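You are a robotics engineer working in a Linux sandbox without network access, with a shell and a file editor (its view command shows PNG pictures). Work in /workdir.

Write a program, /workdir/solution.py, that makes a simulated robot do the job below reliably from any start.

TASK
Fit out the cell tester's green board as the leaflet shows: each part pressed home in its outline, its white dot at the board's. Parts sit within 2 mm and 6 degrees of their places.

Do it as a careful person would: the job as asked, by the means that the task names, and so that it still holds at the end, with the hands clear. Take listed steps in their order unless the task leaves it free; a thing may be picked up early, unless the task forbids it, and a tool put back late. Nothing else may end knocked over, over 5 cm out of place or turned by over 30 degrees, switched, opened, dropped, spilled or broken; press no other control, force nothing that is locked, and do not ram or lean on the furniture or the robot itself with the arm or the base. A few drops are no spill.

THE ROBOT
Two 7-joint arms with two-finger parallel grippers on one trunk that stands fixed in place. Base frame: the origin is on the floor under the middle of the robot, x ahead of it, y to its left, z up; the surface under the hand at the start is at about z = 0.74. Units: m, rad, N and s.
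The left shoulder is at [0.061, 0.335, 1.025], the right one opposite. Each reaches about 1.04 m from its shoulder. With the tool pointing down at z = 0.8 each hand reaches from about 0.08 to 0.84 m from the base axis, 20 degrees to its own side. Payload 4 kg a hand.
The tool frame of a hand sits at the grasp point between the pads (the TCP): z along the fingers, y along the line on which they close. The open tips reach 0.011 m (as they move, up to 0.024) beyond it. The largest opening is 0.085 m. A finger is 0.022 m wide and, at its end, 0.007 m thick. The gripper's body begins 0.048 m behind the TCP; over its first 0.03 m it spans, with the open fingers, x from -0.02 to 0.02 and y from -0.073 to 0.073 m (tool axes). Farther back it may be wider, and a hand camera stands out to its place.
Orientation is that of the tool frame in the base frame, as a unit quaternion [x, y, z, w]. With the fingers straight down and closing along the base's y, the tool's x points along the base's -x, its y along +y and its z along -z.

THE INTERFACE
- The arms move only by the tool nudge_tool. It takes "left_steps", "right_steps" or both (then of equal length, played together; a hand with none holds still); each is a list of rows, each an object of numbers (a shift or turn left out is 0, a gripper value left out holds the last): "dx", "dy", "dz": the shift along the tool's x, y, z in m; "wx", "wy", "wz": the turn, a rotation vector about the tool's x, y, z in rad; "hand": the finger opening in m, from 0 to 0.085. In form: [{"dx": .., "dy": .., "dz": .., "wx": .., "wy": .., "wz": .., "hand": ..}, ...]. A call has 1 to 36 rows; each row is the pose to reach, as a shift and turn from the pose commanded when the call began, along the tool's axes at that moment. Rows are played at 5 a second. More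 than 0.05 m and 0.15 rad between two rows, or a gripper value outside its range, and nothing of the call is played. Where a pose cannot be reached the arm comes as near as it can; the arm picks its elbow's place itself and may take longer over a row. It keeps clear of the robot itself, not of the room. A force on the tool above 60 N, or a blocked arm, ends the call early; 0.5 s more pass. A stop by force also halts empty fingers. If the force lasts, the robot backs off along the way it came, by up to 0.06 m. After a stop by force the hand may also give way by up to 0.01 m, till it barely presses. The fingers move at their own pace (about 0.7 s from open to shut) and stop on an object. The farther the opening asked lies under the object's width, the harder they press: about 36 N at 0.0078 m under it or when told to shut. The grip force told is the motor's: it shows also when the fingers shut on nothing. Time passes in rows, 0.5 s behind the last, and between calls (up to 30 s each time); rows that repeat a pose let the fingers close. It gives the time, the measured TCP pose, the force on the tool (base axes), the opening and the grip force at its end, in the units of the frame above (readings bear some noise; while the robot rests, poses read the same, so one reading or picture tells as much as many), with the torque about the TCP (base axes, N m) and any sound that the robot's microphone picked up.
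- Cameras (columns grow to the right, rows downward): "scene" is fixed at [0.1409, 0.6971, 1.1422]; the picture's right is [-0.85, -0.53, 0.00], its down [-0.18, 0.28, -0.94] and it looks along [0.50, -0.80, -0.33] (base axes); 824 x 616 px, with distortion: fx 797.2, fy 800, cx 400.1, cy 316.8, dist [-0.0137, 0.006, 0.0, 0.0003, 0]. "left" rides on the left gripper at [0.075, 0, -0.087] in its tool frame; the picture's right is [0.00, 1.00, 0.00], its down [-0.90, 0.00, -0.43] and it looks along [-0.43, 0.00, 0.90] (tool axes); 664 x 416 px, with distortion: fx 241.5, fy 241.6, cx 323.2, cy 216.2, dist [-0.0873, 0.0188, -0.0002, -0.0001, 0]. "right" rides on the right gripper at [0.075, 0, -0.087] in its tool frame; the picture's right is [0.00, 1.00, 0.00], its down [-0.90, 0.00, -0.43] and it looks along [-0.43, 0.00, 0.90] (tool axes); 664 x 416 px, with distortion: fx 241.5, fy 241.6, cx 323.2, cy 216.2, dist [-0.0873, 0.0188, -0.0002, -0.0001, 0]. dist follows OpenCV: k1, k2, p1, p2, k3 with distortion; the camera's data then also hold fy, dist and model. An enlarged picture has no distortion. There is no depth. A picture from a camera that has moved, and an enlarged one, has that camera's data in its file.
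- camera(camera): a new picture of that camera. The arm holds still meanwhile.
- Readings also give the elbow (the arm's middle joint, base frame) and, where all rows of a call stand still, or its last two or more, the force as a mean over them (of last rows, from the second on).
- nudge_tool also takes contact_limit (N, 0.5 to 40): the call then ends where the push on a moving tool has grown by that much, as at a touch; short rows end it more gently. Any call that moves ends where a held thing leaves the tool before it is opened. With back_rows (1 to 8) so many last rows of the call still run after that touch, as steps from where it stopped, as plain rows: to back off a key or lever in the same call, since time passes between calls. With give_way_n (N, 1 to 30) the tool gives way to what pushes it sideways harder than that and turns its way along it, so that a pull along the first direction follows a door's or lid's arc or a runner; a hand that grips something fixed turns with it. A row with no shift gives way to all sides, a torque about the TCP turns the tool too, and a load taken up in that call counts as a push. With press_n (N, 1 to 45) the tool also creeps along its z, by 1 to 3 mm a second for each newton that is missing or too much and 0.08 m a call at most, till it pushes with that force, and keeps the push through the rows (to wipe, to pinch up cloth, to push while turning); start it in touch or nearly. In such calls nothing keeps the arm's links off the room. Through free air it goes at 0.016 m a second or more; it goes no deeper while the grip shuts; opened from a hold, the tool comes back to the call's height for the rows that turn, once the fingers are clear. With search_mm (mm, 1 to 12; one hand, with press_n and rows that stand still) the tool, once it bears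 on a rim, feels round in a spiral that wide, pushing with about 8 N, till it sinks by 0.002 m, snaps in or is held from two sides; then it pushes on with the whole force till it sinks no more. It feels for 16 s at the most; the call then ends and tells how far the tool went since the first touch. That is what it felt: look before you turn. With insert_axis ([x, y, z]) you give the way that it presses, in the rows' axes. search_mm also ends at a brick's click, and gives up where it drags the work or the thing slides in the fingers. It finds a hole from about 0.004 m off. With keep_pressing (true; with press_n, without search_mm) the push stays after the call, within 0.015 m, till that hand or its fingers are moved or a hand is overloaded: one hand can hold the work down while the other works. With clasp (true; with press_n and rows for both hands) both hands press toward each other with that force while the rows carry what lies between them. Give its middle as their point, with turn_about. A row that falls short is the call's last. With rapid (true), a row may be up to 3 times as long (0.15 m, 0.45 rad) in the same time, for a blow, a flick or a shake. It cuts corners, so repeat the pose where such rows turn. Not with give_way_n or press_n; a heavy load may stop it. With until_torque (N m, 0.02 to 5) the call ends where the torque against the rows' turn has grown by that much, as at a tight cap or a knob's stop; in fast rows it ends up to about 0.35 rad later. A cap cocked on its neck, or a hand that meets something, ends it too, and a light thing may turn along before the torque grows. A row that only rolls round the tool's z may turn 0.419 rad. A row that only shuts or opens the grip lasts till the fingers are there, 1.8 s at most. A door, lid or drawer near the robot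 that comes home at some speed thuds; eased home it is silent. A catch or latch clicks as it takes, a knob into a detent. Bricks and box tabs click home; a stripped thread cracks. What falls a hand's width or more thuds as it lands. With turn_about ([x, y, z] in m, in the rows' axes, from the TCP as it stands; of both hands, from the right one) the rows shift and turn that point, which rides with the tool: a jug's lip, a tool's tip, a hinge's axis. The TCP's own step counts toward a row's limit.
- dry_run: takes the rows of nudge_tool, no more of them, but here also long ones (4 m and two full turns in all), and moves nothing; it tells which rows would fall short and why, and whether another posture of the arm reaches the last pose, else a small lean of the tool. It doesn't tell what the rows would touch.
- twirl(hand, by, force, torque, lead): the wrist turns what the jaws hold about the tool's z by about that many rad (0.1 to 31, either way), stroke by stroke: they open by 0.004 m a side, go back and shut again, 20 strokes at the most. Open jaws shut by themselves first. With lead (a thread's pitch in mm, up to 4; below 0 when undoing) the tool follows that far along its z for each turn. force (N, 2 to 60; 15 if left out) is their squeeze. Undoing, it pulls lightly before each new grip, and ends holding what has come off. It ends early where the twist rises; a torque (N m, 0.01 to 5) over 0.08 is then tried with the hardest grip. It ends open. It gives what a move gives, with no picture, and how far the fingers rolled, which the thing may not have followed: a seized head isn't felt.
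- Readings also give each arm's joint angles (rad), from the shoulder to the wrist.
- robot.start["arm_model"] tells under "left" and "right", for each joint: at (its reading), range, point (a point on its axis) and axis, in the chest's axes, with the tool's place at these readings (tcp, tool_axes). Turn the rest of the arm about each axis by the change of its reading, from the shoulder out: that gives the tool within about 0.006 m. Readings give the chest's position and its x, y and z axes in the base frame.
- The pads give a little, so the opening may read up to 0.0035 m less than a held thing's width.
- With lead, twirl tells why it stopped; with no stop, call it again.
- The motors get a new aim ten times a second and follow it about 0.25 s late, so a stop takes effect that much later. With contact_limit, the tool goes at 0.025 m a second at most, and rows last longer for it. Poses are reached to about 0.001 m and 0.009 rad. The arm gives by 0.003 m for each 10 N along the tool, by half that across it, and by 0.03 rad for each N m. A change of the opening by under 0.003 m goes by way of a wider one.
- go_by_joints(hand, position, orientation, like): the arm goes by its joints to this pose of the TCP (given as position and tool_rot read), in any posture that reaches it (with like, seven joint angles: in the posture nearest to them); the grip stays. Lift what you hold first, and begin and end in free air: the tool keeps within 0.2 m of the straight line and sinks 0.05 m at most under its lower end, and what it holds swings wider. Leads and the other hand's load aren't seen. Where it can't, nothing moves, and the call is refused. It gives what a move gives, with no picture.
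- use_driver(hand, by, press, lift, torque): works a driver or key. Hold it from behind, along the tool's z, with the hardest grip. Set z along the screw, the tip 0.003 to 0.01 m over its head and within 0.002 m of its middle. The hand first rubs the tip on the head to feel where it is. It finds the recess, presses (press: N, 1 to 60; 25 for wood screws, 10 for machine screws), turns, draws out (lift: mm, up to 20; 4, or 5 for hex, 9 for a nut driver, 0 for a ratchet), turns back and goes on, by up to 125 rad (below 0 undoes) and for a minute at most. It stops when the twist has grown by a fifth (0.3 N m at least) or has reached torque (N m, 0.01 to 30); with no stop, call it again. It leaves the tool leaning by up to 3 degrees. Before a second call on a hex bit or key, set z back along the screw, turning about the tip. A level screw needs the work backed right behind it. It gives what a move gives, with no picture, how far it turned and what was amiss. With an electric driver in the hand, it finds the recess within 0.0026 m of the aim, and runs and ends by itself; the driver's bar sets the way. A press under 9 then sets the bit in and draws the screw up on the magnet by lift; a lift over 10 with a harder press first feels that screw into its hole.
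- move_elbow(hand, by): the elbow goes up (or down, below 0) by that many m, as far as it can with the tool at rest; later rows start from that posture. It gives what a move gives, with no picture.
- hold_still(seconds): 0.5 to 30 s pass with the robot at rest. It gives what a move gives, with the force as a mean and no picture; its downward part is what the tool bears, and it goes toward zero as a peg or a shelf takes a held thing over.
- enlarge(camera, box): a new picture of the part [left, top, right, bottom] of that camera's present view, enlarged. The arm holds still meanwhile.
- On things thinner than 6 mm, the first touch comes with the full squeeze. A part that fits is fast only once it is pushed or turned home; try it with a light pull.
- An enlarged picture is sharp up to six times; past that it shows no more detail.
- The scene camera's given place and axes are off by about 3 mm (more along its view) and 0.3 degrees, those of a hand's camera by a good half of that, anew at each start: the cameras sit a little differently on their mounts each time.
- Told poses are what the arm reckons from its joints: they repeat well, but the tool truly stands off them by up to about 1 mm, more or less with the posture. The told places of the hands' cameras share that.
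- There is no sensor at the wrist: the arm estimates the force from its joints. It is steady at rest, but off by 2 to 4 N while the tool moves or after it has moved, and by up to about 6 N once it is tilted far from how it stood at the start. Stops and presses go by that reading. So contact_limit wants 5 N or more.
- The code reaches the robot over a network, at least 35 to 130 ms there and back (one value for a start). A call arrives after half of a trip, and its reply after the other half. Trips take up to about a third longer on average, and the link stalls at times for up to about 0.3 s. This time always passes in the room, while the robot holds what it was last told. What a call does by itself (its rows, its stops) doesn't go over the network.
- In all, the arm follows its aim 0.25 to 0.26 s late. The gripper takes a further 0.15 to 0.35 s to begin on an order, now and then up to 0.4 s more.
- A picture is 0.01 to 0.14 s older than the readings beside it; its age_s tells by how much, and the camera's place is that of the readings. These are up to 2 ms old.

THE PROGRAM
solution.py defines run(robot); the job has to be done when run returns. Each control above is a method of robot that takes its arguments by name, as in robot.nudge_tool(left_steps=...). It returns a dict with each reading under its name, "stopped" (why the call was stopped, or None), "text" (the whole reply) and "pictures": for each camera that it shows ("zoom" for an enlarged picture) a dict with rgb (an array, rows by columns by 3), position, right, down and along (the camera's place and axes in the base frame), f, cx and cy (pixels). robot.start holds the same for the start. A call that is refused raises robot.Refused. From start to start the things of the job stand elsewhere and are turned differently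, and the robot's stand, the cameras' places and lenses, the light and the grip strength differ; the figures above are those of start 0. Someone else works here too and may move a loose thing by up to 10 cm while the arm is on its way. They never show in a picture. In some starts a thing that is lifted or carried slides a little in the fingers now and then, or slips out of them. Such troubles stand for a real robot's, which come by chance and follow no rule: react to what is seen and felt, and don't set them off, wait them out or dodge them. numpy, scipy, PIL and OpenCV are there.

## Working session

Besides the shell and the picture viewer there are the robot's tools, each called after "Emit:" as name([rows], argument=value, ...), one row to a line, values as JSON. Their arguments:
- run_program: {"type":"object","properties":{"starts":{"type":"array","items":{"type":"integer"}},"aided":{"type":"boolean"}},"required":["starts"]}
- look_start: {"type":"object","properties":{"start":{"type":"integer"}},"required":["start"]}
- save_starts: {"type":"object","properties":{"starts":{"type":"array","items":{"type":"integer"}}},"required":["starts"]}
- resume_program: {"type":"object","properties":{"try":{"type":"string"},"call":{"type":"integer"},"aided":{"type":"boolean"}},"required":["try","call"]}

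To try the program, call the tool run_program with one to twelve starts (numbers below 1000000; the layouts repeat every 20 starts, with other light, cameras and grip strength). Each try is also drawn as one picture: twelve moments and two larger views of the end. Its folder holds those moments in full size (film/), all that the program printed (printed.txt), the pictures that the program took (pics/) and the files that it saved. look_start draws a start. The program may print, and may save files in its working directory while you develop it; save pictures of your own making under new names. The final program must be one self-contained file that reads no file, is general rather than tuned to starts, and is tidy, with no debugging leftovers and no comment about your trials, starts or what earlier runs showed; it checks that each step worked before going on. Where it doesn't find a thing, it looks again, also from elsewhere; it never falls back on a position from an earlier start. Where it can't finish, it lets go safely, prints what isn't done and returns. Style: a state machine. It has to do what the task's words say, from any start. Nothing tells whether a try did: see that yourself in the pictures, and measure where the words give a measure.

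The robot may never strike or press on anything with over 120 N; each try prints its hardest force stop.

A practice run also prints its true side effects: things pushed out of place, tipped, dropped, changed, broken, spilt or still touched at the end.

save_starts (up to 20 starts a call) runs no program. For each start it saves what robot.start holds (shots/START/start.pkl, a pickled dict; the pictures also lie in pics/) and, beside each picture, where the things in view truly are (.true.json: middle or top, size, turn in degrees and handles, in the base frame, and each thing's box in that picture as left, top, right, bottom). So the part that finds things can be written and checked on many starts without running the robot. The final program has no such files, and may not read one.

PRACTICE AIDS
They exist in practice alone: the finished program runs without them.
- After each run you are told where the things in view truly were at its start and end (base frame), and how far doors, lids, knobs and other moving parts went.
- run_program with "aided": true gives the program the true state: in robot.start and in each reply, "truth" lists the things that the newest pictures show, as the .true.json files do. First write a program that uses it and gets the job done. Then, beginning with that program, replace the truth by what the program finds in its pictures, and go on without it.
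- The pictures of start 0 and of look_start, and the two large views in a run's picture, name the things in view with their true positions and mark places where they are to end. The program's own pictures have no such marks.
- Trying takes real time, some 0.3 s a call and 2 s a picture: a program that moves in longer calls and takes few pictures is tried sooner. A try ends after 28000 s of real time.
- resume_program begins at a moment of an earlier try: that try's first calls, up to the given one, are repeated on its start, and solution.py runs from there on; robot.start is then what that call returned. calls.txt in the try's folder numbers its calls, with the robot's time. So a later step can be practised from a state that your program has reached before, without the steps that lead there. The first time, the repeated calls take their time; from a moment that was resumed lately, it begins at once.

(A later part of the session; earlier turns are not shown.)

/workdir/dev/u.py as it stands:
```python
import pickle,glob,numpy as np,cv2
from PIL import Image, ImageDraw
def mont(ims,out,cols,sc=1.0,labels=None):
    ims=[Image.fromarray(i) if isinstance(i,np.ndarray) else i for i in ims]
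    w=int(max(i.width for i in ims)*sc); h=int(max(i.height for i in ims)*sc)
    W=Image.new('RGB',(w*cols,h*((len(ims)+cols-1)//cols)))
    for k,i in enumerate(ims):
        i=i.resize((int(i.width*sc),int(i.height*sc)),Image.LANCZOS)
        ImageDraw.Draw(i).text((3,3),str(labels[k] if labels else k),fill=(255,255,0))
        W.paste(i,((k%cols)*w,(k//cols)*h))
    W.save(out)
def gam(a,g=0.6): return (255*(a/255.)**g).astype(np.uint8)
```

```bash
cd /workdir && cat src/30_kit.py src/40_view.py
```

```text
class Kind:
    """A kind of part. Its origin is the middle of the face that seats, its pins point along -z.

    grips lists, for each way of pinching it, the closing axis (0 for x, 1 for y, None for any way
    across a round body), the width, and the face that the pads touch (half length, foot, top).
    """

    def __init__(self, name, colour, shape, grips, rows, symmetry=1, flat=None):
        self.name, self.colour, self.shape, self.grips = name, colour, shape, grips
        self.rows = rows
        self.symmetry = symmetry
        self.boxes = shape.solid + shape.blades
        self.corners = self.boxes.corners().reshape(-1, 3)
        self.middle = (self.corners.min(0) + self.corners.max(0)) / 2
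        self.radius = np.linalg.norm(self.corners - self.middle, axis=1).max()
        self.top = self.corners[:, 2].max()
        self.flat = np.array([0, 0, self.top]) if flat is None else np.array(flat) * MM


def pin_rows(count, spacing=None):
    return [(count, 0.0)] if spacing is None else [(count, -spacing / 2), (count, spacing / 2)]


def module(name, colour, size, rows, dot, fittings, flat):
    shape, foot, top = Shape().box((0, 0, 2.45), (*size, 1.6), colour), 2.45, 4.05
    for count, y in rows:
        shape.box((0, y, 0), (count * 2.54, 2.5, foot), "black").pins(count, y)
        for x in (np.arange(count) - (count - 1) / 2) * 2.54:
            shape.dot((x, y, top), 1.8)
    shape.dot((*dot, top), 3.6)
    for x, fitting, tint, radius in fittings:
        shape.box((x, 0, top), fitting, tint, radius, foot=False)
    grips = [(0, size[0], size[1] / 2, foot, top), (1, size[1], size[0] / 2, foot, top)]
    return Kind(name, colour, shape, grips, rows, flat=flat)


def make_kinds():
    card = Shape().box((0, 0, 2.6), (26, 1.6, 19.4), "red", 0.2).box((0, 0, 0), (20.3, 2.5, 2.6), "black").pins(8, 0)
    for side in (-1, 1):
        card.box((5, side * 1.4, 9.5), (7, 1.2, 7), "black", 0.3).box((-7, side * 1.4, 12), (5, 1.2, 6), "brown", 0.3)
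    relay = Shape().box((0, 0, 0), (19, 15.55, 15.55), "orange", 0.8).pins(5, -5).pins(5, 5).dot((-6.85, 5, 15.55), 3.5)
    plug = Shape().box((0, 0, 0), (20, 13, 14), "green", 0.9).pins(6, 0).dot((-7.3, 4.1, 14), 3.5)
    for x in (-5, 0, 5):
        plug.panel((x, -6.5, 5.95), 1.67 * EX, 2.03 * EZ, -1, "black").dot((x, -0.95, 14), 3.7, "metal")
    fuse = Shape().box((0, 0, 0), (19, 4.5, 10.2), "yellow", 0.5).box((0, 0, 10), (19, 6, 3), "yellow", 0.5).pins(6, 0)
    buzzer = Shape(0.7).drum((0, 0, 0), 14, 9.3, "black").drum((0, 0, 9.3), 12.8, 0.7, "black")
    buzzer.dot((0, 0, 10), 2.45, "metal").pins(3, 0)
    knob = Shape().drum((0, 0, 0), 19.7, 15, "grey").dot((0, 0, 16), 18, "grey").dot((0, 0, 0), 6.6, "black", -1)
    knob.solid += Boxes.between(((-6, -6, 15), (6, 6, 15.9)))
    kinds = [
        module("processor", "blue", (52, 27), pin_rows(18, 22.86), (-23.1, 8.1),
               [(8, (18.4, 16, 3), "metal", 0.3), (-23, (6.2, 9, 3.2), "metal", 1.2), (-10, (5, 5, 0.8), "black", 0.2)],
               (3, 0, 7.05)),
        module("radio", "purple", (30, 20), pin_rows(8, 15.24), (-12, 4.5),
               [(10, (3.6, 9.4, 1.9), "metal", 0.9), (1, (5.8, 5.8, 1), "black", 0.2)], (0, 0, 5.5)),
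        module("display", "black", (42, 30), pin_rows(7, 25.4), (-18.1, 9.55),
               [(3, (33.7, 21.1, 2.05), "black", 0.3)], (0, 0, 6.1)),
        Kind("card", "red", card, [(0, 26, 0.8, 2.6, 22), (1, 4, 9, 9.5, 18)], pin_rows(8), 2),
        Kind("relay", "orange", relay, [(0, 19, 7, 0.8, 14.7), (1, 15.5, 8.7, 0.8, 14.7)], pin_rows(5, 10)),
        Kind("plug", "green", plug, [(0, 20, 5.6, 0.9, 13.1), (1, 13, 9.1, 0.9, 13.1)], pin_rows(6)),
        Kind("fuse", "yellow", fuse, [(0, 19, 2, 0.5, 12.5), (1, 6, 9, 10.3, 12.7)], pin_rows(6), 2),
        Kind("buzzer", "black", buzzer, [(None, 14, 0.5, 0, 9.3)], pin_rows(3), 2),
        Kind("knob", "grey", knob, [(None, 20, 0.8, 0, 15)], [], 0),
    ]
    return {kind.name: kind for kind in kinds}


KINDS = make_kinds()

# The leaflet's places in the order of its steps, in mm from the middle of the green board.
# The board's x runs along its title; its white dots lie towards -x and +y, like those of the parts.
LEAFLET = [
    ("processor", -62, -6),
    ("radio", 0, -6), ("display", 66, -6),
    ("card", -90, 46), ("card", -52, 46), ("card", -14, 46), ("card", 24, 46),
    ("relay", 60, 44), ("relay", 94, 44),
    ("plug", -88, -54), ("plug", -48, -54),
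    ("knob", 84, -54), ("buzzer", 40, -54), ("fuse", -4, -54),
]
OUTLINES = {"processor": (52, 27), "radio": (30, 20), "display": (42, 30), "card": (26, 7), "relay": (19, 15.5),
            "plug": (20, 13), "knob": (20, 20), "buzzer": (14, 14), "fuse": (19, 7)}
SOCKET_HEIGHT = 8.0
SHAFT_TOP = 16.4
BOARD_HEIGHT = 21.6 * MM
TRAY_HEIGHT = 6 * MM
TRAY_SPOTS = [(-66, 58), (8, 58), (72, 58), (-66, 0), (8, 0), (-40, -52), (48, -52)]
TRAY_KINDS = [["processor", "relay", "card", "card", "plug", "fuse", "buzzer"],
              ["display", "radio", "relay", "card", "card", "plug", "knob"]]


def add_sockets(shape, kind, x, y, colour):
    for count, offset in kind.rows:
        shape.box((x, y + offset, 0), (count * 2.54 + 3, 5.3, SOCKET_HEIGHT), colour)
        shape.panel((x, y + offset, SOCKET_HEIGHT), (count * 1.27 + 0.5) * EX, 1.7 * EY, 0)


def make_board():
    board = Shape(1.5).panel((0, 0, 0), 109.8 * EX, 74.9 * EY, 0)
    for name, x, y in LEAFLET:
        width, depth = OUTLINES[name]
        board.panel((x, y, 0), (width / 2 + 1.82) * EX, (depth / 2 + 1.82) * EY, LINE, corner=1.5)
        if KINDS[name].symmetry == 1:
            board.dot((x - width / 2 - 2.05, y + depth / 2 + 5.05, 0), 4.45)
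        add_sockets(board, KINDS[name], x, y, "black")
        if name == "knob":
            board.box((x, y, 0), (11.8, 11.8, 7), "metal").drum((x, y, 7), 5.9, SHAFT_TOP - 7.8, "metal")
    board.solid += Boxes.between(((-110, -75, -1.6), (110, 75, -0.05)), ((-118, -83, -21.6), (118, 83, -9.6)))
    return board


def make_tray(names):
    tray = Shape(2.0).box((0, 0, -6), (220, 190, 6), "grey", 0.5)
    for name, (x, y) in zip(names, TRAY_SPOTS):
        add_sockets(tray, KINDS[name], x, y, "pink")
        if name == "knob":
            tray.drum((x, y, 0), 5.5, 7, "pink")
    return tray


BOARD = make_board()
TRAYS = [make_tray(names) for names in TRAY_KINDS]


# ---------------------------------------------------------------- pictures and pose fitting

class View:
    """A picture without distortion, and where it was taken from."""

    def __init__(self, picture, mount=None, cover=None):
        axes = np.stack([picture["right"], picture["down"], picture["along"]], 1)
        u, _, v = np.linalg.svd(axes)
        self.pose = frame(u @ v, picture["position"]) @ (np.eye(4) if mount is None else mount)
        self.f, self.centre = picture["f"], np.array([picture["cx"], picture["cy"]])
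        self.rgb = np.asarray(picture["rgb"], np.uint8)
        self.cover = Boxes() if cover is None else cover
        self._slopes = {}

    @property
    def eye(self):
        return self.pose[:3, 3]

    def project(self, points):
        local = apply(inverse(self.pose), points)
        depth = np.maximum(local[..., 2], 1e-4)
        return self.centre + self.f * local[..., :2] / depth[..., None], depth

    def rays(self, pixels):
        flat = (np.asarray(pixels, float) - self.centre) / self.f
        return np.concatenate([flat, np.ones_like(flat[..., :1])], -1) @ self.pose[:3, :3].T

    def on_level(self, pixels, z):
        rays = self.rays(pixels)
        return self.eye + rays * (z - self.eye[2]) / np.minimum(rays[..., 2:], -1e-3)

    def inside(self, pixels, margin=3):
        return ((pixels > margin) & (pixels < np.array(self.rgb.shape[1::-1]) - 1 - margin)).all(-1)

    def slopes(self, blur):
        """Colour slopes along columns and rows, and the brightness that they are measured against."""
        if blur not in self._slopes:
            smooth = cv2.GaussianBlur(self.rgb.astype(np.float32), (0, 0), blur)
            scale = math.hypot(blur, 1.0) / 8
            self._slopes[blur] = (cv2.Sobel(smooth, -1, 1, 0, scale=scale), cv2.Sobel(smooth, -1, 0, 1, scale=scale),
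                                  cv2.GaussianBlur(smooth.max(2), (0, 0), 2 + blur) + 25)
        return self._slopes[blur]


def sample(image, pixels):
    grid = np.asarray(pixels, np.float32)
    flat = grid.ndim == 2
    found = cv2.remap(image, grid[:, None] if flat else grid, None, cv2.INTER_LINEAR, borderMode=cv2.BORDER_REPLICATE)
    return found[:, 0] if flat else found


def match_edges(shape, pose, view, reach, others=None):
    """Looks across each visible edge of the model for an edge in the picture.

    Gives the model's rows, their places, the directions in which the picture measures them,
    how far off the found edges lie in those directions, and how clear they are (0 to 1).
    """
    rows, points, across, _ = shape.outline(apply(inverse(pose), view.eye))
    points, across = apply(pose, points), across @ pose[:3, :3].T
    pixels, depth = view.project(points)
    kept = view.inside(pixels)
    kept[kept] = ~(view.cover if others is None else view.cover + others).hide(points[kept], view.eye)
    rows, points, across, pixels, depth = (a[kept] for a in (rows, points, across, pixels, depth))
    if not len(rows):
        return rows, points, points, depth, depth
    tangent = unit(view.project(points + 1e-4 * shape.edges[rows, 3:6] @ pose[:3, :3].T)[0] - pixels)
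    normal = tangent[:, ::-1] * (1, -1)
    normal *= np.sign(((view.project(points + 1e-4 * across)[0] - pixels) * normal).sum(1))[:, None]

    size = depth / view.f
    span = max(2.5, reach / np.median(size))
    steps = np.linspace(-span, span, 2 * min(12, math.ceil(span / 0.7)) + 1)
    by_column, by_row, level = view.slopes(1.0 if span < 10 else 2.0)
    grid = pixels[:, None] + steps[:, None] * normal[:, None]
    du, dv = sample(by_column, grid), sample(by_row, grid)
    slope = du * normal[:, None, :1] + dv * normal[:, None, 1:]
    aslant = np.linalg.norm(du * tangent[:, None, :1] + dv * tangent[:, None, 1:], axis=2)
    contrast = shape.edges[rows, 14:]
    height = np.where(contrast != 0, np.maximum(-contrast * slope.sum(2), 0) / math.sqrt(3), np.linalg.norm(slope, axis=2))
    line = contrast[:, 0] == LINE
    height[line] = np.maximum(-np.gradient(slope[line].sum(2), steps, axis=1), 0)
    strength = np.maximum(height - aslant, 0) / sample(level, grid)
    clarity = strength ** 2 / (strength ** 2 + 0.035 ** 2)
    peak = np.zeros(height.shape, bool)
    peak[:, 1:-1] = (height[:, 1:-1] > height[:, :-2]) & (height[:, 1:-1] >= height[:, 2:])
    merit = peak * clarity * np.exp(-(steps / span) ** 2)
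    n, k = np.arange(len(rows)), np.clip(merit.argmax(1), 1, len(steps) - 2)
    before, top, after = height[n, k - 1], height[n, k], height[n, k + 1]
    fine = np.clip(0.5 * (after - before) / np.maximum(2 * top - before - after, 1e-6), -0.5, 0.5)
    offset = (steps[k] + fine * (steps[1] - steps[0])) * size
    flat = (pixels - view.centre) / view.f
    direction = np.column_stack([normal, -(normal * flat).sum(1)]) @ view.pose[:3, :3].T
    return rows, points, direction, offset, (peak * clarity)[n, k]


def stiffness(shift, tilt, axes=None):
    """How firmly a prior holds a pose, from its spreads along and about the given axes."""
    axes = np.eye(3) if axes is None else axes
    matrix = np.zeros((6, 6))
    for k, spread in ((0, shift), (3, tilt)):
        matrix[k:k + 3, k:k + 3] = axes @ np.diag(1 / (np.ones(3) * spread) ** 2) @ axes.T
    return matrix


EDGE_SPREAD = 0.25 * MM
FREE = stiffness(0.01, 0.3)


def fit(shape, pose, views, reaches=(2.5, 1.5, 1.0, 0.6, 0.4), hold=FREE, prior=None, others=None, about=None):
    """Moves a model till its edges lie on those of the pictures; hold ties it to the prior pose."""
    prior = pose if prior is None else prior
    pivot = np.zeros(3) if about is None else apply(inverse(pose), about)
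    for reach in reaches:
        found = [match_edges(shape, pose, view, reach * MM, others) for view in views]
        _, points, direction, offset, clarity = (np.concatenate(column) for column in zip(*found))
        centre = apply(pose, pivot)
        jacobian = np.hstack([direction, np.cross(points - centre, direction)])
        pull = np.concatenate([apply(prior, pivot) - centre, turn_vector(prior[:3, :3] @ pose[:3, :3].T)])
        step = np.zeros(6)
        for scale in (0.6, 0.4, 0.25, 0.2):
            weight = clarity / (1 + ((offset - jacobian @ step) / (scale * reach * MM)) ** 2) / EDGE_SPREAD ** 2
            step = np.linalg.solve(jacobian.T @ (weight[:, None] * jacobian) + hold,
                                   jacobian.T @ (weight * offset) + hold @ pull)
        pose = shifted(turned(pose, step[3:], centre), step[:3])
    return pose


def agreement(shape, pose, views, others=None):
    """For each visible edge point, its row and how well a picture's edge lies on it (0 to 1)."""
    rows, marks = [], []
    for view in views:
        seen, _, _, offset, clarity = match_edges(shape, pose, view, 0.5 * MM, others)
        tolerance = math.hypot(0.2 * MM, 0.7 * view.project(pose[:3, 3])[1] / view.f)
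        rows.append(seen)
        marks.append(clarity * np.exp(-0.5 * (offset / tolerance) ** 2))
    return np.concatenate(rows), np.concatenate(marks)
```

```bash
cd /workdir && cat src/50_arm.py dev/e5.py dev/lib.py dev/mont.py
```

```text
# ---------------------------------------------------------------- the arms

DOWN = np.diag([-1.0, 1.0, -1.0])
WIDE = 0.085
PAD_HALF_WIDTH = 11 * MM


def tip_reach(opening):
    """How far the finger tips stand beyond the TCP at this opening."""
    return math.sqrt(0.0575 ** 2 - (opening / 2 - 0.0057) ** 2) - 0.033


@functools.lru_cache(maxsize=256)
def hand_boxes(opening):
    """The boxes that fill a hand, in its tool frame; the first four are the fingers."""
    w, tip = opening / 2 / MM, tip_reach(opening) / MM
    parts = [((-11, w, tip - 37.5), (11, w + 6.9, tip)),
             ((-7, w + 6.9, tip - 45), (7, w + 13.8, tip - 6.5)),
             ((-14, w, tip - 62), (14, w + 24, tip - 38)),
             ((-20, w - 2, -60), (20, min(w + 45, 75), tip - 47))]
    sides = [np.array(part) * (1, side, 1) for part in parts for side in (-1, 1)]
    return Boxes.between(*sides, ((-20, -75, -100), (20, 75, -48)), ((-40, -45, -140), (40, 45, -62)),
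                         ((-62, -22, -125), (-30, 22, -70)), ((-48, -48, -200), (90, 48, -135)),
                         ((-48, -48, -360), (48, 48, -200)), ((55, -24, -120), (102, 24, -78)))


def pad_shape(opening):
    """The edges of the two pads that a hand's own camera sees."""
    w, tip = opening / 2 / MM, tip_reach(opening) / MM
    shape = Shape()
    for side in (-1, 1):
        for y, normal in ((w, -EY), (w + 6.7, EY)):
            shape.add_edge(shape.along((11, side * y, tip - 36), (11, side * y, tip - 6)), EZ, EX, side * normal)
        shape.add_edge(shape.along((6, side * (w + 0.5), tip - 5), (6, side * (w + 6.2), tip - 5)), EY, EX, EZ, 5)
        shape.add_edge(shape.along((11, side * (w + 2), tip - 37.5), (11, side * (w + 6.2), tip - 37.5)), EY, EX, -EZ)
    return shape


def tool_axes(yaw, lean=(0, 0, 0)):
    return turn(lean) @ turn(yaw * EZ) @ DOWN


def lean_and_yaw(axes):
    lean = swing(-EZ, axes[:, 2])
    upright = turn(-lean) @ axes @ DOWN
    return lean, math.atan2(upright[1, 0], upright[0, 0])


def wrapped(angle):
    return (angle + math.pi) % (2 * math.pi) - math.pi


def straight(start, end, step=0.048, angle=0.14):
    """Poses along the straight way between two poses, without the first."""
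    shift, spin = end[:3, 3] - start[:3, 3], turn_vector(end[:3, :3] @ start[:3, :3].T)
    count = max(1, math.ceil(max(np.linalg.norm(shift) / step, np.linalg.norm(spin) / angle)))
    return [frame(turn(spin * k / count) @ start[:3, :3], start[:3, 3] + shift * k / count) for k in range(1, count + 1)]


class Arm:
    """One arm with its hand and camera. Poses are those of the TCP as the arm tells them."""

    def __init__(self, link, name):
        self.link, self.name = link, name
        self.side = 1 if name == "left" else -1
        self.aim = self.pose
        self.opening = WIDE
        self.lens = link.robot.start["pictures"][name]
        self.camera = inverse(self.pose) @ View(self.lens).pose
        self.mount = np.eye(4)
        self.fingers = np.eye(4)
        model = link.robot.start["arm_model"][name]
        joints = np.array(model["point"])
        chest = frame(np.transpose(link.readings["chest axes"]), link.readings["chest position"])
        self.shoulder = apply(chest, [*joints[0, :2], joints[1, 2]])
        self.upper, self.lower = (np.linalg.norm(joints[k + 2] - joints[k]) for k in (1, 3))
        self.wrist = np.linalg.norm(model["tcp"] - joints[5])

    def reading(self, key):
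        return self.link.readings[f"{self.name}_{key}"]

    @property
    def pose(self):
        return frame(Rotation.from_quat(self.reading("tool_rot")).as_matrix(), self.reading("position"))

    @property
    def hand(self):
        """Where the fingers are, in the terms of what this hand's camera sees."""
        return self.pose @ self.fingers

    @property
    def width(self):
        return self.reading("gripper_width")

    @property
    def force(self):
        return np.array(self.reading("wrist_force"))

    def boxes(self):
        return hand_boxes(round(self.width, 4)).at(self.hand)

    def posture(self, pose):
        """With the elbow up: the arm's stretch, the wrist's bend and roll, and the last joint's angle."""
        z = pose[:3, 2]
        line = pose[:3, 3] - self.wrist * z - self.shoulder
        stretch = np.linalg.norm(line)
        line = line / stretch
        up = unit(EZ - line[2] * line)
        cosine = np.clip((self.lower ** 2 + stretch ** 2 - self.upper ** 2) / (2 * self.lower * stretch), -1, 1)
        sine = math.sqrt(1 - cosine ** 2)
        forearm, below = cosine * line - sine * up, -sine * line - cosine * up
        roll = math.atan2(np.cross(below, z) @ forearm, below @ z)
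        ahead = forearm @ pose[:3, :2]
        return stretch, math.acos(np.clip(forearm @ z, -1, 1)), roll, self.side * math.atan2(-ahead[1], ahead[0])

    def strain(self, pose):
        """How awkward a pose is: 0 for an easy one, infinite for one out of reach."""
        stretch, bend, roll, last = self.posture(pose)
        spare = self.upper + self.lower - stretch
        if spare < 0.006 or stretch < 0.27 or not 0.2 < bend < 1.97 or abs(roll) > 2.3:
            return math.inf
        excesses = (0.04 - spare) / 0.03, (bend - 1.8) / 0.2, (0.5 - bend) / 0.3, abs(roll) - 1.5, (abs(last) - 2.8) / 0.5
        return sum(max(0.0, excess) ** 2 for excess in excesses)

    def rows(self, poses, opening=None):
        back, rows = inverse(self.aim), []
        for pose in poses:
            step = back @ pose
            row = dict(zip(("dx", "dy", "dz", "wx", "wy", "wz"), map(float, (*step[:3, 3], *turn_vector(step[:3, :3])))))
            rows.append(row if opening is None else dict(row, hand=float(np.clip(opening, 0, WIDE))))
        return rows

    def would_reach(self, poses):
        """Asks the robot whether the arm can follow these poses."""
        stride = math.ceil(len(poses) / 30)
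        reply = self.link.robot.dry_run(**{f"{self.name}_steps": self.rows(poses[::-1][::stride][::-1])})
        return "would fall short" not in reply["text"]

    def play(self, poses, opening=None, **options):
        """Follows poses that lie one row apart. Tells whether the last one was reached unhindered."""
        if opening is not None:
            self.opening = opening
        for first in range(0, len(poses), 36):
            batch = poses[first:first + 36]
            reply = self.link.call("nudge_tool", **{f"{self.name}_steps": self.rows(batch, opening)}, **options)
            off, askew = gap(self.pose, batch[-1])
            if reply["stopped"] or "out of reach" in reply["text"] or "press_n" in options or off > 0.005 or askew > 0.04:
                self.aim = self.pose
                return not reply["stopped"] and off < 0.003 and askew < 0.03
            self.aim = straight(batch[-1], self.pose, off / 3.5 + 1e-9, 1.0)[0]
        return True

    def go(self, pose, opening=None, step=0.048, **options):
        return self.play(straight(self.aim, pose, step), opening, **options)

    def grip(self, opening):
        self.play([self.aim] * 2, opening)

    def pixel(self, points, pose=None):
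        """Where points appear in this hand's plain picture."""
        local = apply(inverse((self.pose if pose is None else pose) @ self.camera @ self.mount), points)
        flat = local[..., :2] / np.maximum(local[..., 2:], 1e-3)
        r2 = np.minimum((flat ** 2).sum(-1, keepdims=True), 4)
        k1, k2 = self.lens.get("dist", (0, 0))[:2]
        return flat * (1 + k1 * r2 + k2 * r2 ** 2) * self.lens["f"] + (self.lens["cx"], self.lens["cy"])

    def enlarge(self, centre, half_width):
        size = np.array(self.lens["rgb"].shape[1::-1])
        half = np.clip(half_width, size[0] / 12, size[0] / 2) * size / size[0]
        centre = np.clip(centre, half, size - half)
        box = [int(round(value)) for value in (*(centre - half), *(centre + half))]
        picture = self.link.call("enlarge", camera=self.name, box=box)["pictures"]["zoom"]
        cover = self.boxes()[:-3] + self.link.other(self).boxes()
        return View(picture, self.mount, cover.grown(0.2 * MM))

    def look(self, point, radius):
        """An enlarged picture that shows at least this much round a point."""
        distance = np.linalg.norm(point - apply(self.pose, self.camera[:3, 3]))
        return self.enlarge(self.pixel(point), 1.6 * self.lens["f"] * radius / distance)


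class Link:
    """The robot, with its newest readings."""

    def __init__(self, robot):
        self.robot = robot
        self.readings = dict(robot.start)
        self.arms = [Arm(self, "left"), Arm(self, "right")]

    def call(self, control, **arguments):
        reply = getattr(self.robot, control)(**arguments)
        self.readings.update(reply)
        return reply

    def other(self, arm):
        return self.arms[arm is self.arms[0]]


def plain_view(picture):
    """A camera's plain picture, freed of its distortion."""
    f, cx, cy = picture["f"], picture["cx"], picture["cy"]
    lens, ideal = (np.array([[f, 0, cx], [0, fy, cy], [0, 0, 1.0]]) for fy in (picture.get("fy", f), f))
    return View(dict(picture, rgb=cv2.undistort(picture["rgb"], lens, np.array(picture.get("dist", [0.0] * 5)), None, ideal)))


def run(robot):
    link=Link(robot); log=[]
    import pickle
    truth={ (t['name'],tuple(t['centre'])):t for t in robot.start['truth']}
    cards=sorted([t['centre'] for t in truth.values() if t['name']=='charger card'],key=lambda c:c[1])
    B=np.array([round((cards[0][0]+0.04)*20)/20,round(((cards[0][1]+cards[3][1])/2-0.059)*20)/20+0.03,0.7616])
    for t in truth.values():
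        if 'green' in t['name']: B[:2]=t['centre'][:2]
    raw=link.call
    def call(c,**k):
        r=raw(c,**k)
        if c=='enlarge': log.append(dict(pic=r['pictures']['zoom'],hand=k['camera'],poses={a.name:a.pose for a in link.arms},widths={a.name:a.width for a in link.arms},truth=r.get('truth')))
        else:
            ex=[l for l in r['text'].split('\n') if not l.startswith(('left_','right_','chest','t:','left joints','right joints'))]
            if ex: print(ex)
        return r
    link.call=call
    for a in link.arms: a.go(frame(tool_axes(a.side*0.5),(0.4,a.side*0.4,0.98)))
    for a in link.arms:
        done=set()
        for k,(dx,dy,yaw) in enumerate(((-0.16,0.27,30),(0.06,0.27,30),(-0.14,0.0,20))):
            p=B+(dx,a.side*dy,0); p[2]=0.95
            T=frame(tool_axes(a.side*yaw*DEG),p)
            while a.strain(T)>1: T=shifted(T,-0.01*unit((T[:3,3]-a.shoulder)*(1,1,0)))
            a.go(T,0.06)
            print(a.name,np.round(a.posture(a.pose),2),a.reading('joint angles'))
            if k==0:
                a.enlarge(a.pixel(apply(a.pose,(11*MM,0,0.003))),100); log[-1]['what']='fingers'
            for u in (166,498):
                a.enlarge((u,125),190); log[-1]['what']='tile'
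            for key,t in truth.items():
                if 'board' in t['name'] or 'lead' in t['name'] or key in done: continue
                u,v=a.pixel(np.array(t['centre']))
                if 90<u<574 and 30<v<245 and a.side*(t['centre'][1]-B[1])>-0.02:
                    a.look(np.array(t['centre']),0.04); log[-1].update(what='part',part=t); done.add(key)
        for yaw in (110,200) if B[0]<0.68 else (100,):
            a.go(frame(tool_axes(a.side*(yaw-45)*DEG),B+(-0.04,0,0.12)))
            a.go(frame(tool_axes(a.side*yaw*DEG),B+(-0.04,0,0.12)),WIDE)
            print(a.name,np.round(a.posture(a.pose),2),a.reading('joint angles'))
            a.look(B,0.10); log[-1]['what']='board'
        if a.side==1: a.go(frame(tool_axes(a.side*2.2),(0.4,a.side*0.4,0.98)))
    for e in log: e['pic']=dict(e['pic'],rgb=cv2.imencode('.png',e['pic']['rgb'])[1])
    pickle.dump(log,open('log.pkl','wb'))
import glob,sys,pickle,os
_d=os.path.dirname(os.path.dirname(os.path.abspath(__file__)))
for _f in sorted(glob.glob(_d+'/src/*.py')): exec(compile(open(_f).read(),_f,'exec'))
from u import mont,gam
np.set_printoptions(precision=2,suppress=True,linewidth=160)
def draw(view,items,sc=1,crop=None,g=0.7):
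    im=cv2.resize(gam(view.rgb,g),None,fx=sc,fy=sc,interpolation=cv2.INTER_CUBIC)
    allp=[]
    for shape,pose in items:
        rows,pts,d,off,cl=match_edges(shape,pose,view,0.5*MM)
        if not len(rows): continue
        px=view.project(pts)[0]; allp.append(px)
        for p,o,c in zip(px,off,cl):
            ok=c>0.3 and abs(o)<0.25*MM
            cv2.circle(im,tuple(int(round(((x+.5)*sc-.5)*16)) for x in p),14,(0,255,255) if ok else (255,0,255),-1,cv2.LINE_AA,4)
    if crop and allp:
        a=np.vstack(allp); c=((a.min(0)+a.max(0))/2*sc).astype(int)
        im=cv2.getRectSubPix(im,crop,tuple(map(float,c)))
    return im
def dimfit(build,par,groups,fixed=(),reaches=(1.5,1,.6,.4,.4,.3),view_hold=None,sig=1.0):
    """groups: list of [pose, views]; fits the named dimensions together with the poses"""
    names=[k for k in par if k not in fixed]; par=dict(par)
    for reach in reaches:
        sh=build(par); ds=[]
        for k in names:
            s2=build({**par,k:par[k]+1e-4})
            ds.append(s2 if s2.edges.shape==sh.edges.shape else sh)
        H=np.eye(len(names))/sig**2; g=np.zeros(len(names)); st=[]
        for G in groups:
            G[0]=fit(sh,G[0],G[1],(reach,reach),hold=FREE if len(G)<3 else G[2],prior=None if len(G)<4 else G[3])
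            Js=[];Ps=[];es=[];ws=[]
            for v in G[1]:
                rows,pts,d,off,cl=match_edges(sh,G[0],v,reach*MM)
                if not len(rows): continue
                dl=d@G[0][:3,:3]
                r0,p0,ac,rim=sh.outline(apply(inverse(G[0]),v.eye)); ix=np.searchsorted(r0,rows)
                o=np.where(rim[ix,None],ac[ix],unit(sh.edges[rows,6:9]+sh.edges[rows,9:12]))
                Js.append(np.stack([(((s2.edges[rows,:3]-sh.edges[rows,:3])+o*(s2.edges[rows,12:13]-sh.edges[rows,12:13]))*dl).sum(1)/1e-4 for s2 in ds],1))
                Ps.append(np.hstack([d,np.cross(pts-G[0][:3,3],d)])); es.append(off); ws.append(cl/(1+(off/(.3*reach*MM))**2)/EDGE_SPREAD**2)
            if not Js: continue
            J,P,e,w=map(np.concatenate,(Js,Ps,es,ws))
            A=P.T@(w[:,None]*P)+(FREE if len(G)<3 else G[2]); Bm=P.T@(w[:,None]*J)
            H+=J.T@(w[:,None]*J)-Bm.T@np.linalg.solve(A,Bm); g+=J.T@(w*e)
            st.append(np.sqrt((w*e*e).sum()/w.sum()))
        x=np.linalg.solve(H,g)
        for k,dx in zip(names,x): par[k]+=dx
    sd=np.sqrt(np.diag(np.linalg.inv(H)))
    print(' '.join(f'{k}={par[k]:.2f}'+('?' if s>0.1 else '') for k,s in zip(names,sd)),' rms',round(np.mean(st)*1e3,3))
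    return par
import sys,glob
from PIL import Image, ImageDraw
# usage: mont.py out cols scale files...
out,cols,sc=sys.argv[1],int(sys.argv[2]),float(sys.argv[3]); fs=sys.argv[4:]
ims=[Image.open(f).convert('RGB') for f in fs]
w=int(max(i.width for i in ims)*sc); h=int(max(i.height for i in ims)*sc)
W=Image.new('RGB',(w*cols,h*((len(ims)+cols-1)//cols)))
for k,(i,f) in enumerate(zip(ims,fs)):
    i=i.resize((int(i.width*sc),int(i.height*sc)),Image.LANCZOS)
    ImageDraw.Draw(i).text((3,3),f.split('/')[-1],fill=(255,255,0))
    W.paste(i,((k%cols)*w,(k//cols)*h))
W.save(out)
```

View /workdir/start0/pics/000_scene.png

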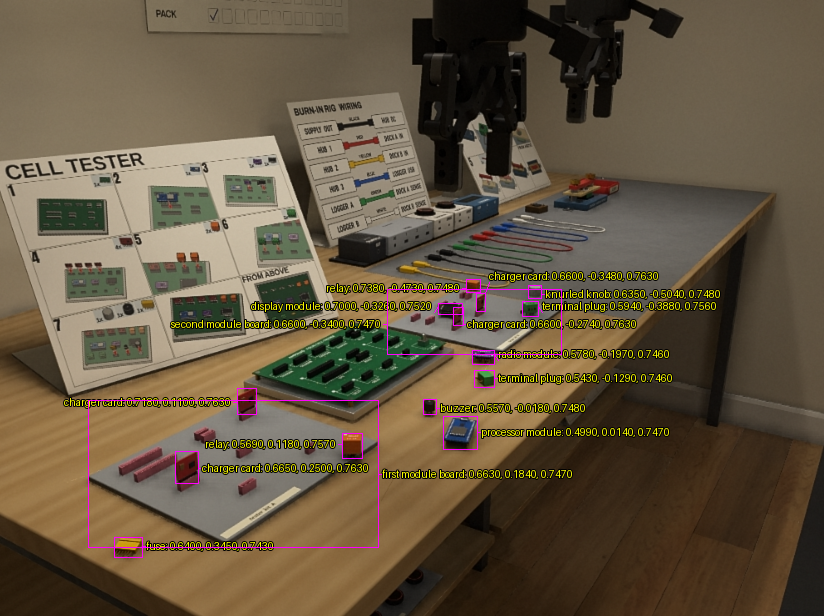

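```bash
cd /workdir && ls runs runs/008_start0 && cat dev/u.py && cat shots/0/pics/000_scene.true.json | head -c 3000; ls shots/0/pics; cat runs/008_start0/printed.txt
```

```text
runs:
002_start1
003_start1
004_start1
005_start9
006_start5
006_start9
007_start9
008_start0
008_start1
008_start2
008_start3
008_start4
008_start5
008_start6
008_start7

runs/008_start0:
calls.txt
film
film.png
log.pkl
pics
printed.txt
solution.py
import pickle,glob,numpy as np,cv2
from PIL import Image, ImageDraw
def mont(ims,out,cols,sc=1.0,labels=None):
    ims=[Image.fromarray(i) if isinstance(i,np.ndarray) else i for i in ims]
    w=int(max(i.width for i in ims)*sc); h=int(max(i.height for i in ims)*sc)
    W=Image.new('RGB',(w*cols,h*((len(ims)+cols-1)//cols)))
    for k,i in enumerate(ims):
        i=i.resize((int(i.width*sc),int(i.height*sc)),Image.LANCZOS)
        ImageDraw.Draw(i).text((3,3),str(labels[k] if labels else k),fill=(255,255,0))
        W.paste(i,((k%cols)*w,(k//cols)*h))
    W.save(out)
def gam(a,g=0.6): return (255*(a/255.)**g).astype(np.uint8)
{"time_s": 0.0, "things": [{"name": "processor module", "centre": [0.499, 0.014, 0.747], "size": [0.052, 0.027, 0.013], "yaw": 107.0, "tilt": 0, "foot_top_z": [0.74, 0.753], "box": [443, 416, 477, 449]}, {"name": "relay", "centre": [0.569, 0.118, 0.757], "size": [0.019, 0.016, 0.022], "yaw": -147.0, "tilt": 0, "foot_top_z": [0.746, 0.767], "box": [342, 433, 362, 458]}, {"name": "charger card", "centre": [0.718, 0.11, 0.763], "size": [0.026, 0.004, 0.028], "yaw": -92.0, "tilt": 0, "foot_top_z": [0.749, 0.777], "box": [237, 388, 256, 414]}, {"name": "charger card", "centre": [0.665, 0.25, 0.763], "size": [0.026, 0.004, 0.028], "yaw": -92.0, "tilt": 0, "foot_top_z": [0.749, 0.777], "box": [175, 451, 198, 483]}, {"name": "terminal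 plug", "centre": [0.543, -0.129, 0.746], "size": [0.02, 0.013, 0.02], "yaw": -38.0, "tilt": 90, "foot_top_z": [0.74, 0.753], "box": [474, 370, 494, 387]}, {"name": "fuse", "centre": [0.64, 0.345, 0.743], "size": [0.019, 0.006, 0.019], "yaw": 25.0, "tilt": 86, "foot_top_z": [0.739, 0.746], "box": [114, 537, 142, 557]}, {"name": "buzzer", "centre": [0.557, -0.018, 0.748], "size": [0.014, 0.014, 0.016], "yaw": 26.0, "tilt": 0, "foot_top_z": [0.74, 0.756], "box": [423, 399, 436, 414]}, {"name": "display module", "centre": [0.7, -0.326, 0.752], "size": [0.042, 0.03, 0.012], "yaw": 108.0, "tilt": 1, "foot_top_z": [0.746, 0.759], "box": [438, 303, 462, 314]}, {"name": "radio module", "centre": [0.578, -0.197, 0.746], "size": [0.03, 0.02, 0.012], "yaw": 25.0, "tilt": 0, "foot_top_z": [0.74, 0.752], "box": [472, 350, 494, 364]}, {"name": "relay", "centre": [0.738, -0.473, 0.748], "size": [0.019, 0.016, 0.022], "yaw": -176.0, "tilt": 90, "foot_top_z": [0.74, 0.755], "box": [466, 279, 480, 292]}, {"name": "charger card", "centre": [0.66, -0.274, 0.763], "size": [0.026, 0.004, 0.028], "yaw": -90.0, "tilt": 4, "foot_top_z": [0.749, 0.777], "box": [453, 307, 463, 325]}, {"name": "charger card", "centre": [0.66, -0.348, 0.763], "size": [0.026, 0.004, 0.028], "yaw": -90.0, "tilt": 4, "foot_top_z": [0.749, 0.777], "box": [476, 293, 485, 311]}, {"name": "terminal plug", "centre": [0.594, -0.388, 0.756], "size": [0.02, 0.013, 0.02], "yaw": -129.0, "tilt": 0, "foot_top_z": [0.746, 0.766], "box": [522, 301, 538, 316]}, {"name": "knurled knob", "centre": [0.635, -0.504, 0.748], "size": [0.02, 0.02, 0.016], "yaw": 164.0, "tilt": 0, "foot_top_z": [0.74, 0.756], "box": [528, 285, 541, 298]}, {"name": "first module board", "centre": [0.663, 0.184, 0.747], "size": [0.22, 0.19, 0.015], "yaw": -92.0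, "tilt": 0, "foot_top_z": [0.74, 0.755], "box": [88, 400, 378, 547]}, {"name": "second module board", "centre": [0.66, -0.34, 0.747], "size": [0.22, 0.19, 0.015], "yaw": -90.0, "tilt": 0, "foot_top_z": [0.74, 0.755], "box": [387, 289, 561, 354]}]}000_left.json
000_left.png
000_left.true.json
000_right.json
000_right.png
000_right.true.json
000_scene.json
000_scene.png
000_scene.true.json
left [ 0.55  1.14 -0.    2.36] [0.115, 0.536, -0.229, 1.466, 0.124, 1.15, 2.251]
left [0.72 1.67 0.   2.43] [0.148, 1.08, -0.19, 0.389, 0.171, 1.679, 2.396]
left [ 0.68  1.48 -0.    2.11] [0.588, 0.906, -0.246, 0.764, 0.194, 1.487, 2.028]
['left hand out of reach, approached as far as the arm can: row 5 (row 5: joint 4 at its end (1 is at the shoulder); short by 0.007 m and 0.035 rad)']
left [0.73 1.76 0.01 0.81] [0.592, 1.33, 0.239, 0.019, -0.23, 1.784, 0.815]
right [ 0.53  1.11 -0.    2.64] [-0.607, 0.71, -1.037, 1.513, 0.63, 1.278, 2.11]
right [ 0.72  1.65 -0.    2.63] [-0.147, 1.133, -0.841, 0.407, 0.754, 1.721, 2.461]
right [0.61 1.27 0.   2.32] [0.047, 0.864, -0.967, 1.173, 0.682, 1.421, 1.871]
right [ 0.67  1.34 -0.    0.98] [0.199, 1.047, -0.646, 0.815, 0.559, 1.407, 0.735]
```

```bash
cd /workdir && sed -i '/print(a.name,np.round(a.posture/d; /if ex: print(ex)/d' dev/e5.py && cat src/*.py dev/e5.py > solution.py && python -c "import ast;ast.parse(open('solution.py').read())"
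```

```text
(no output)
```

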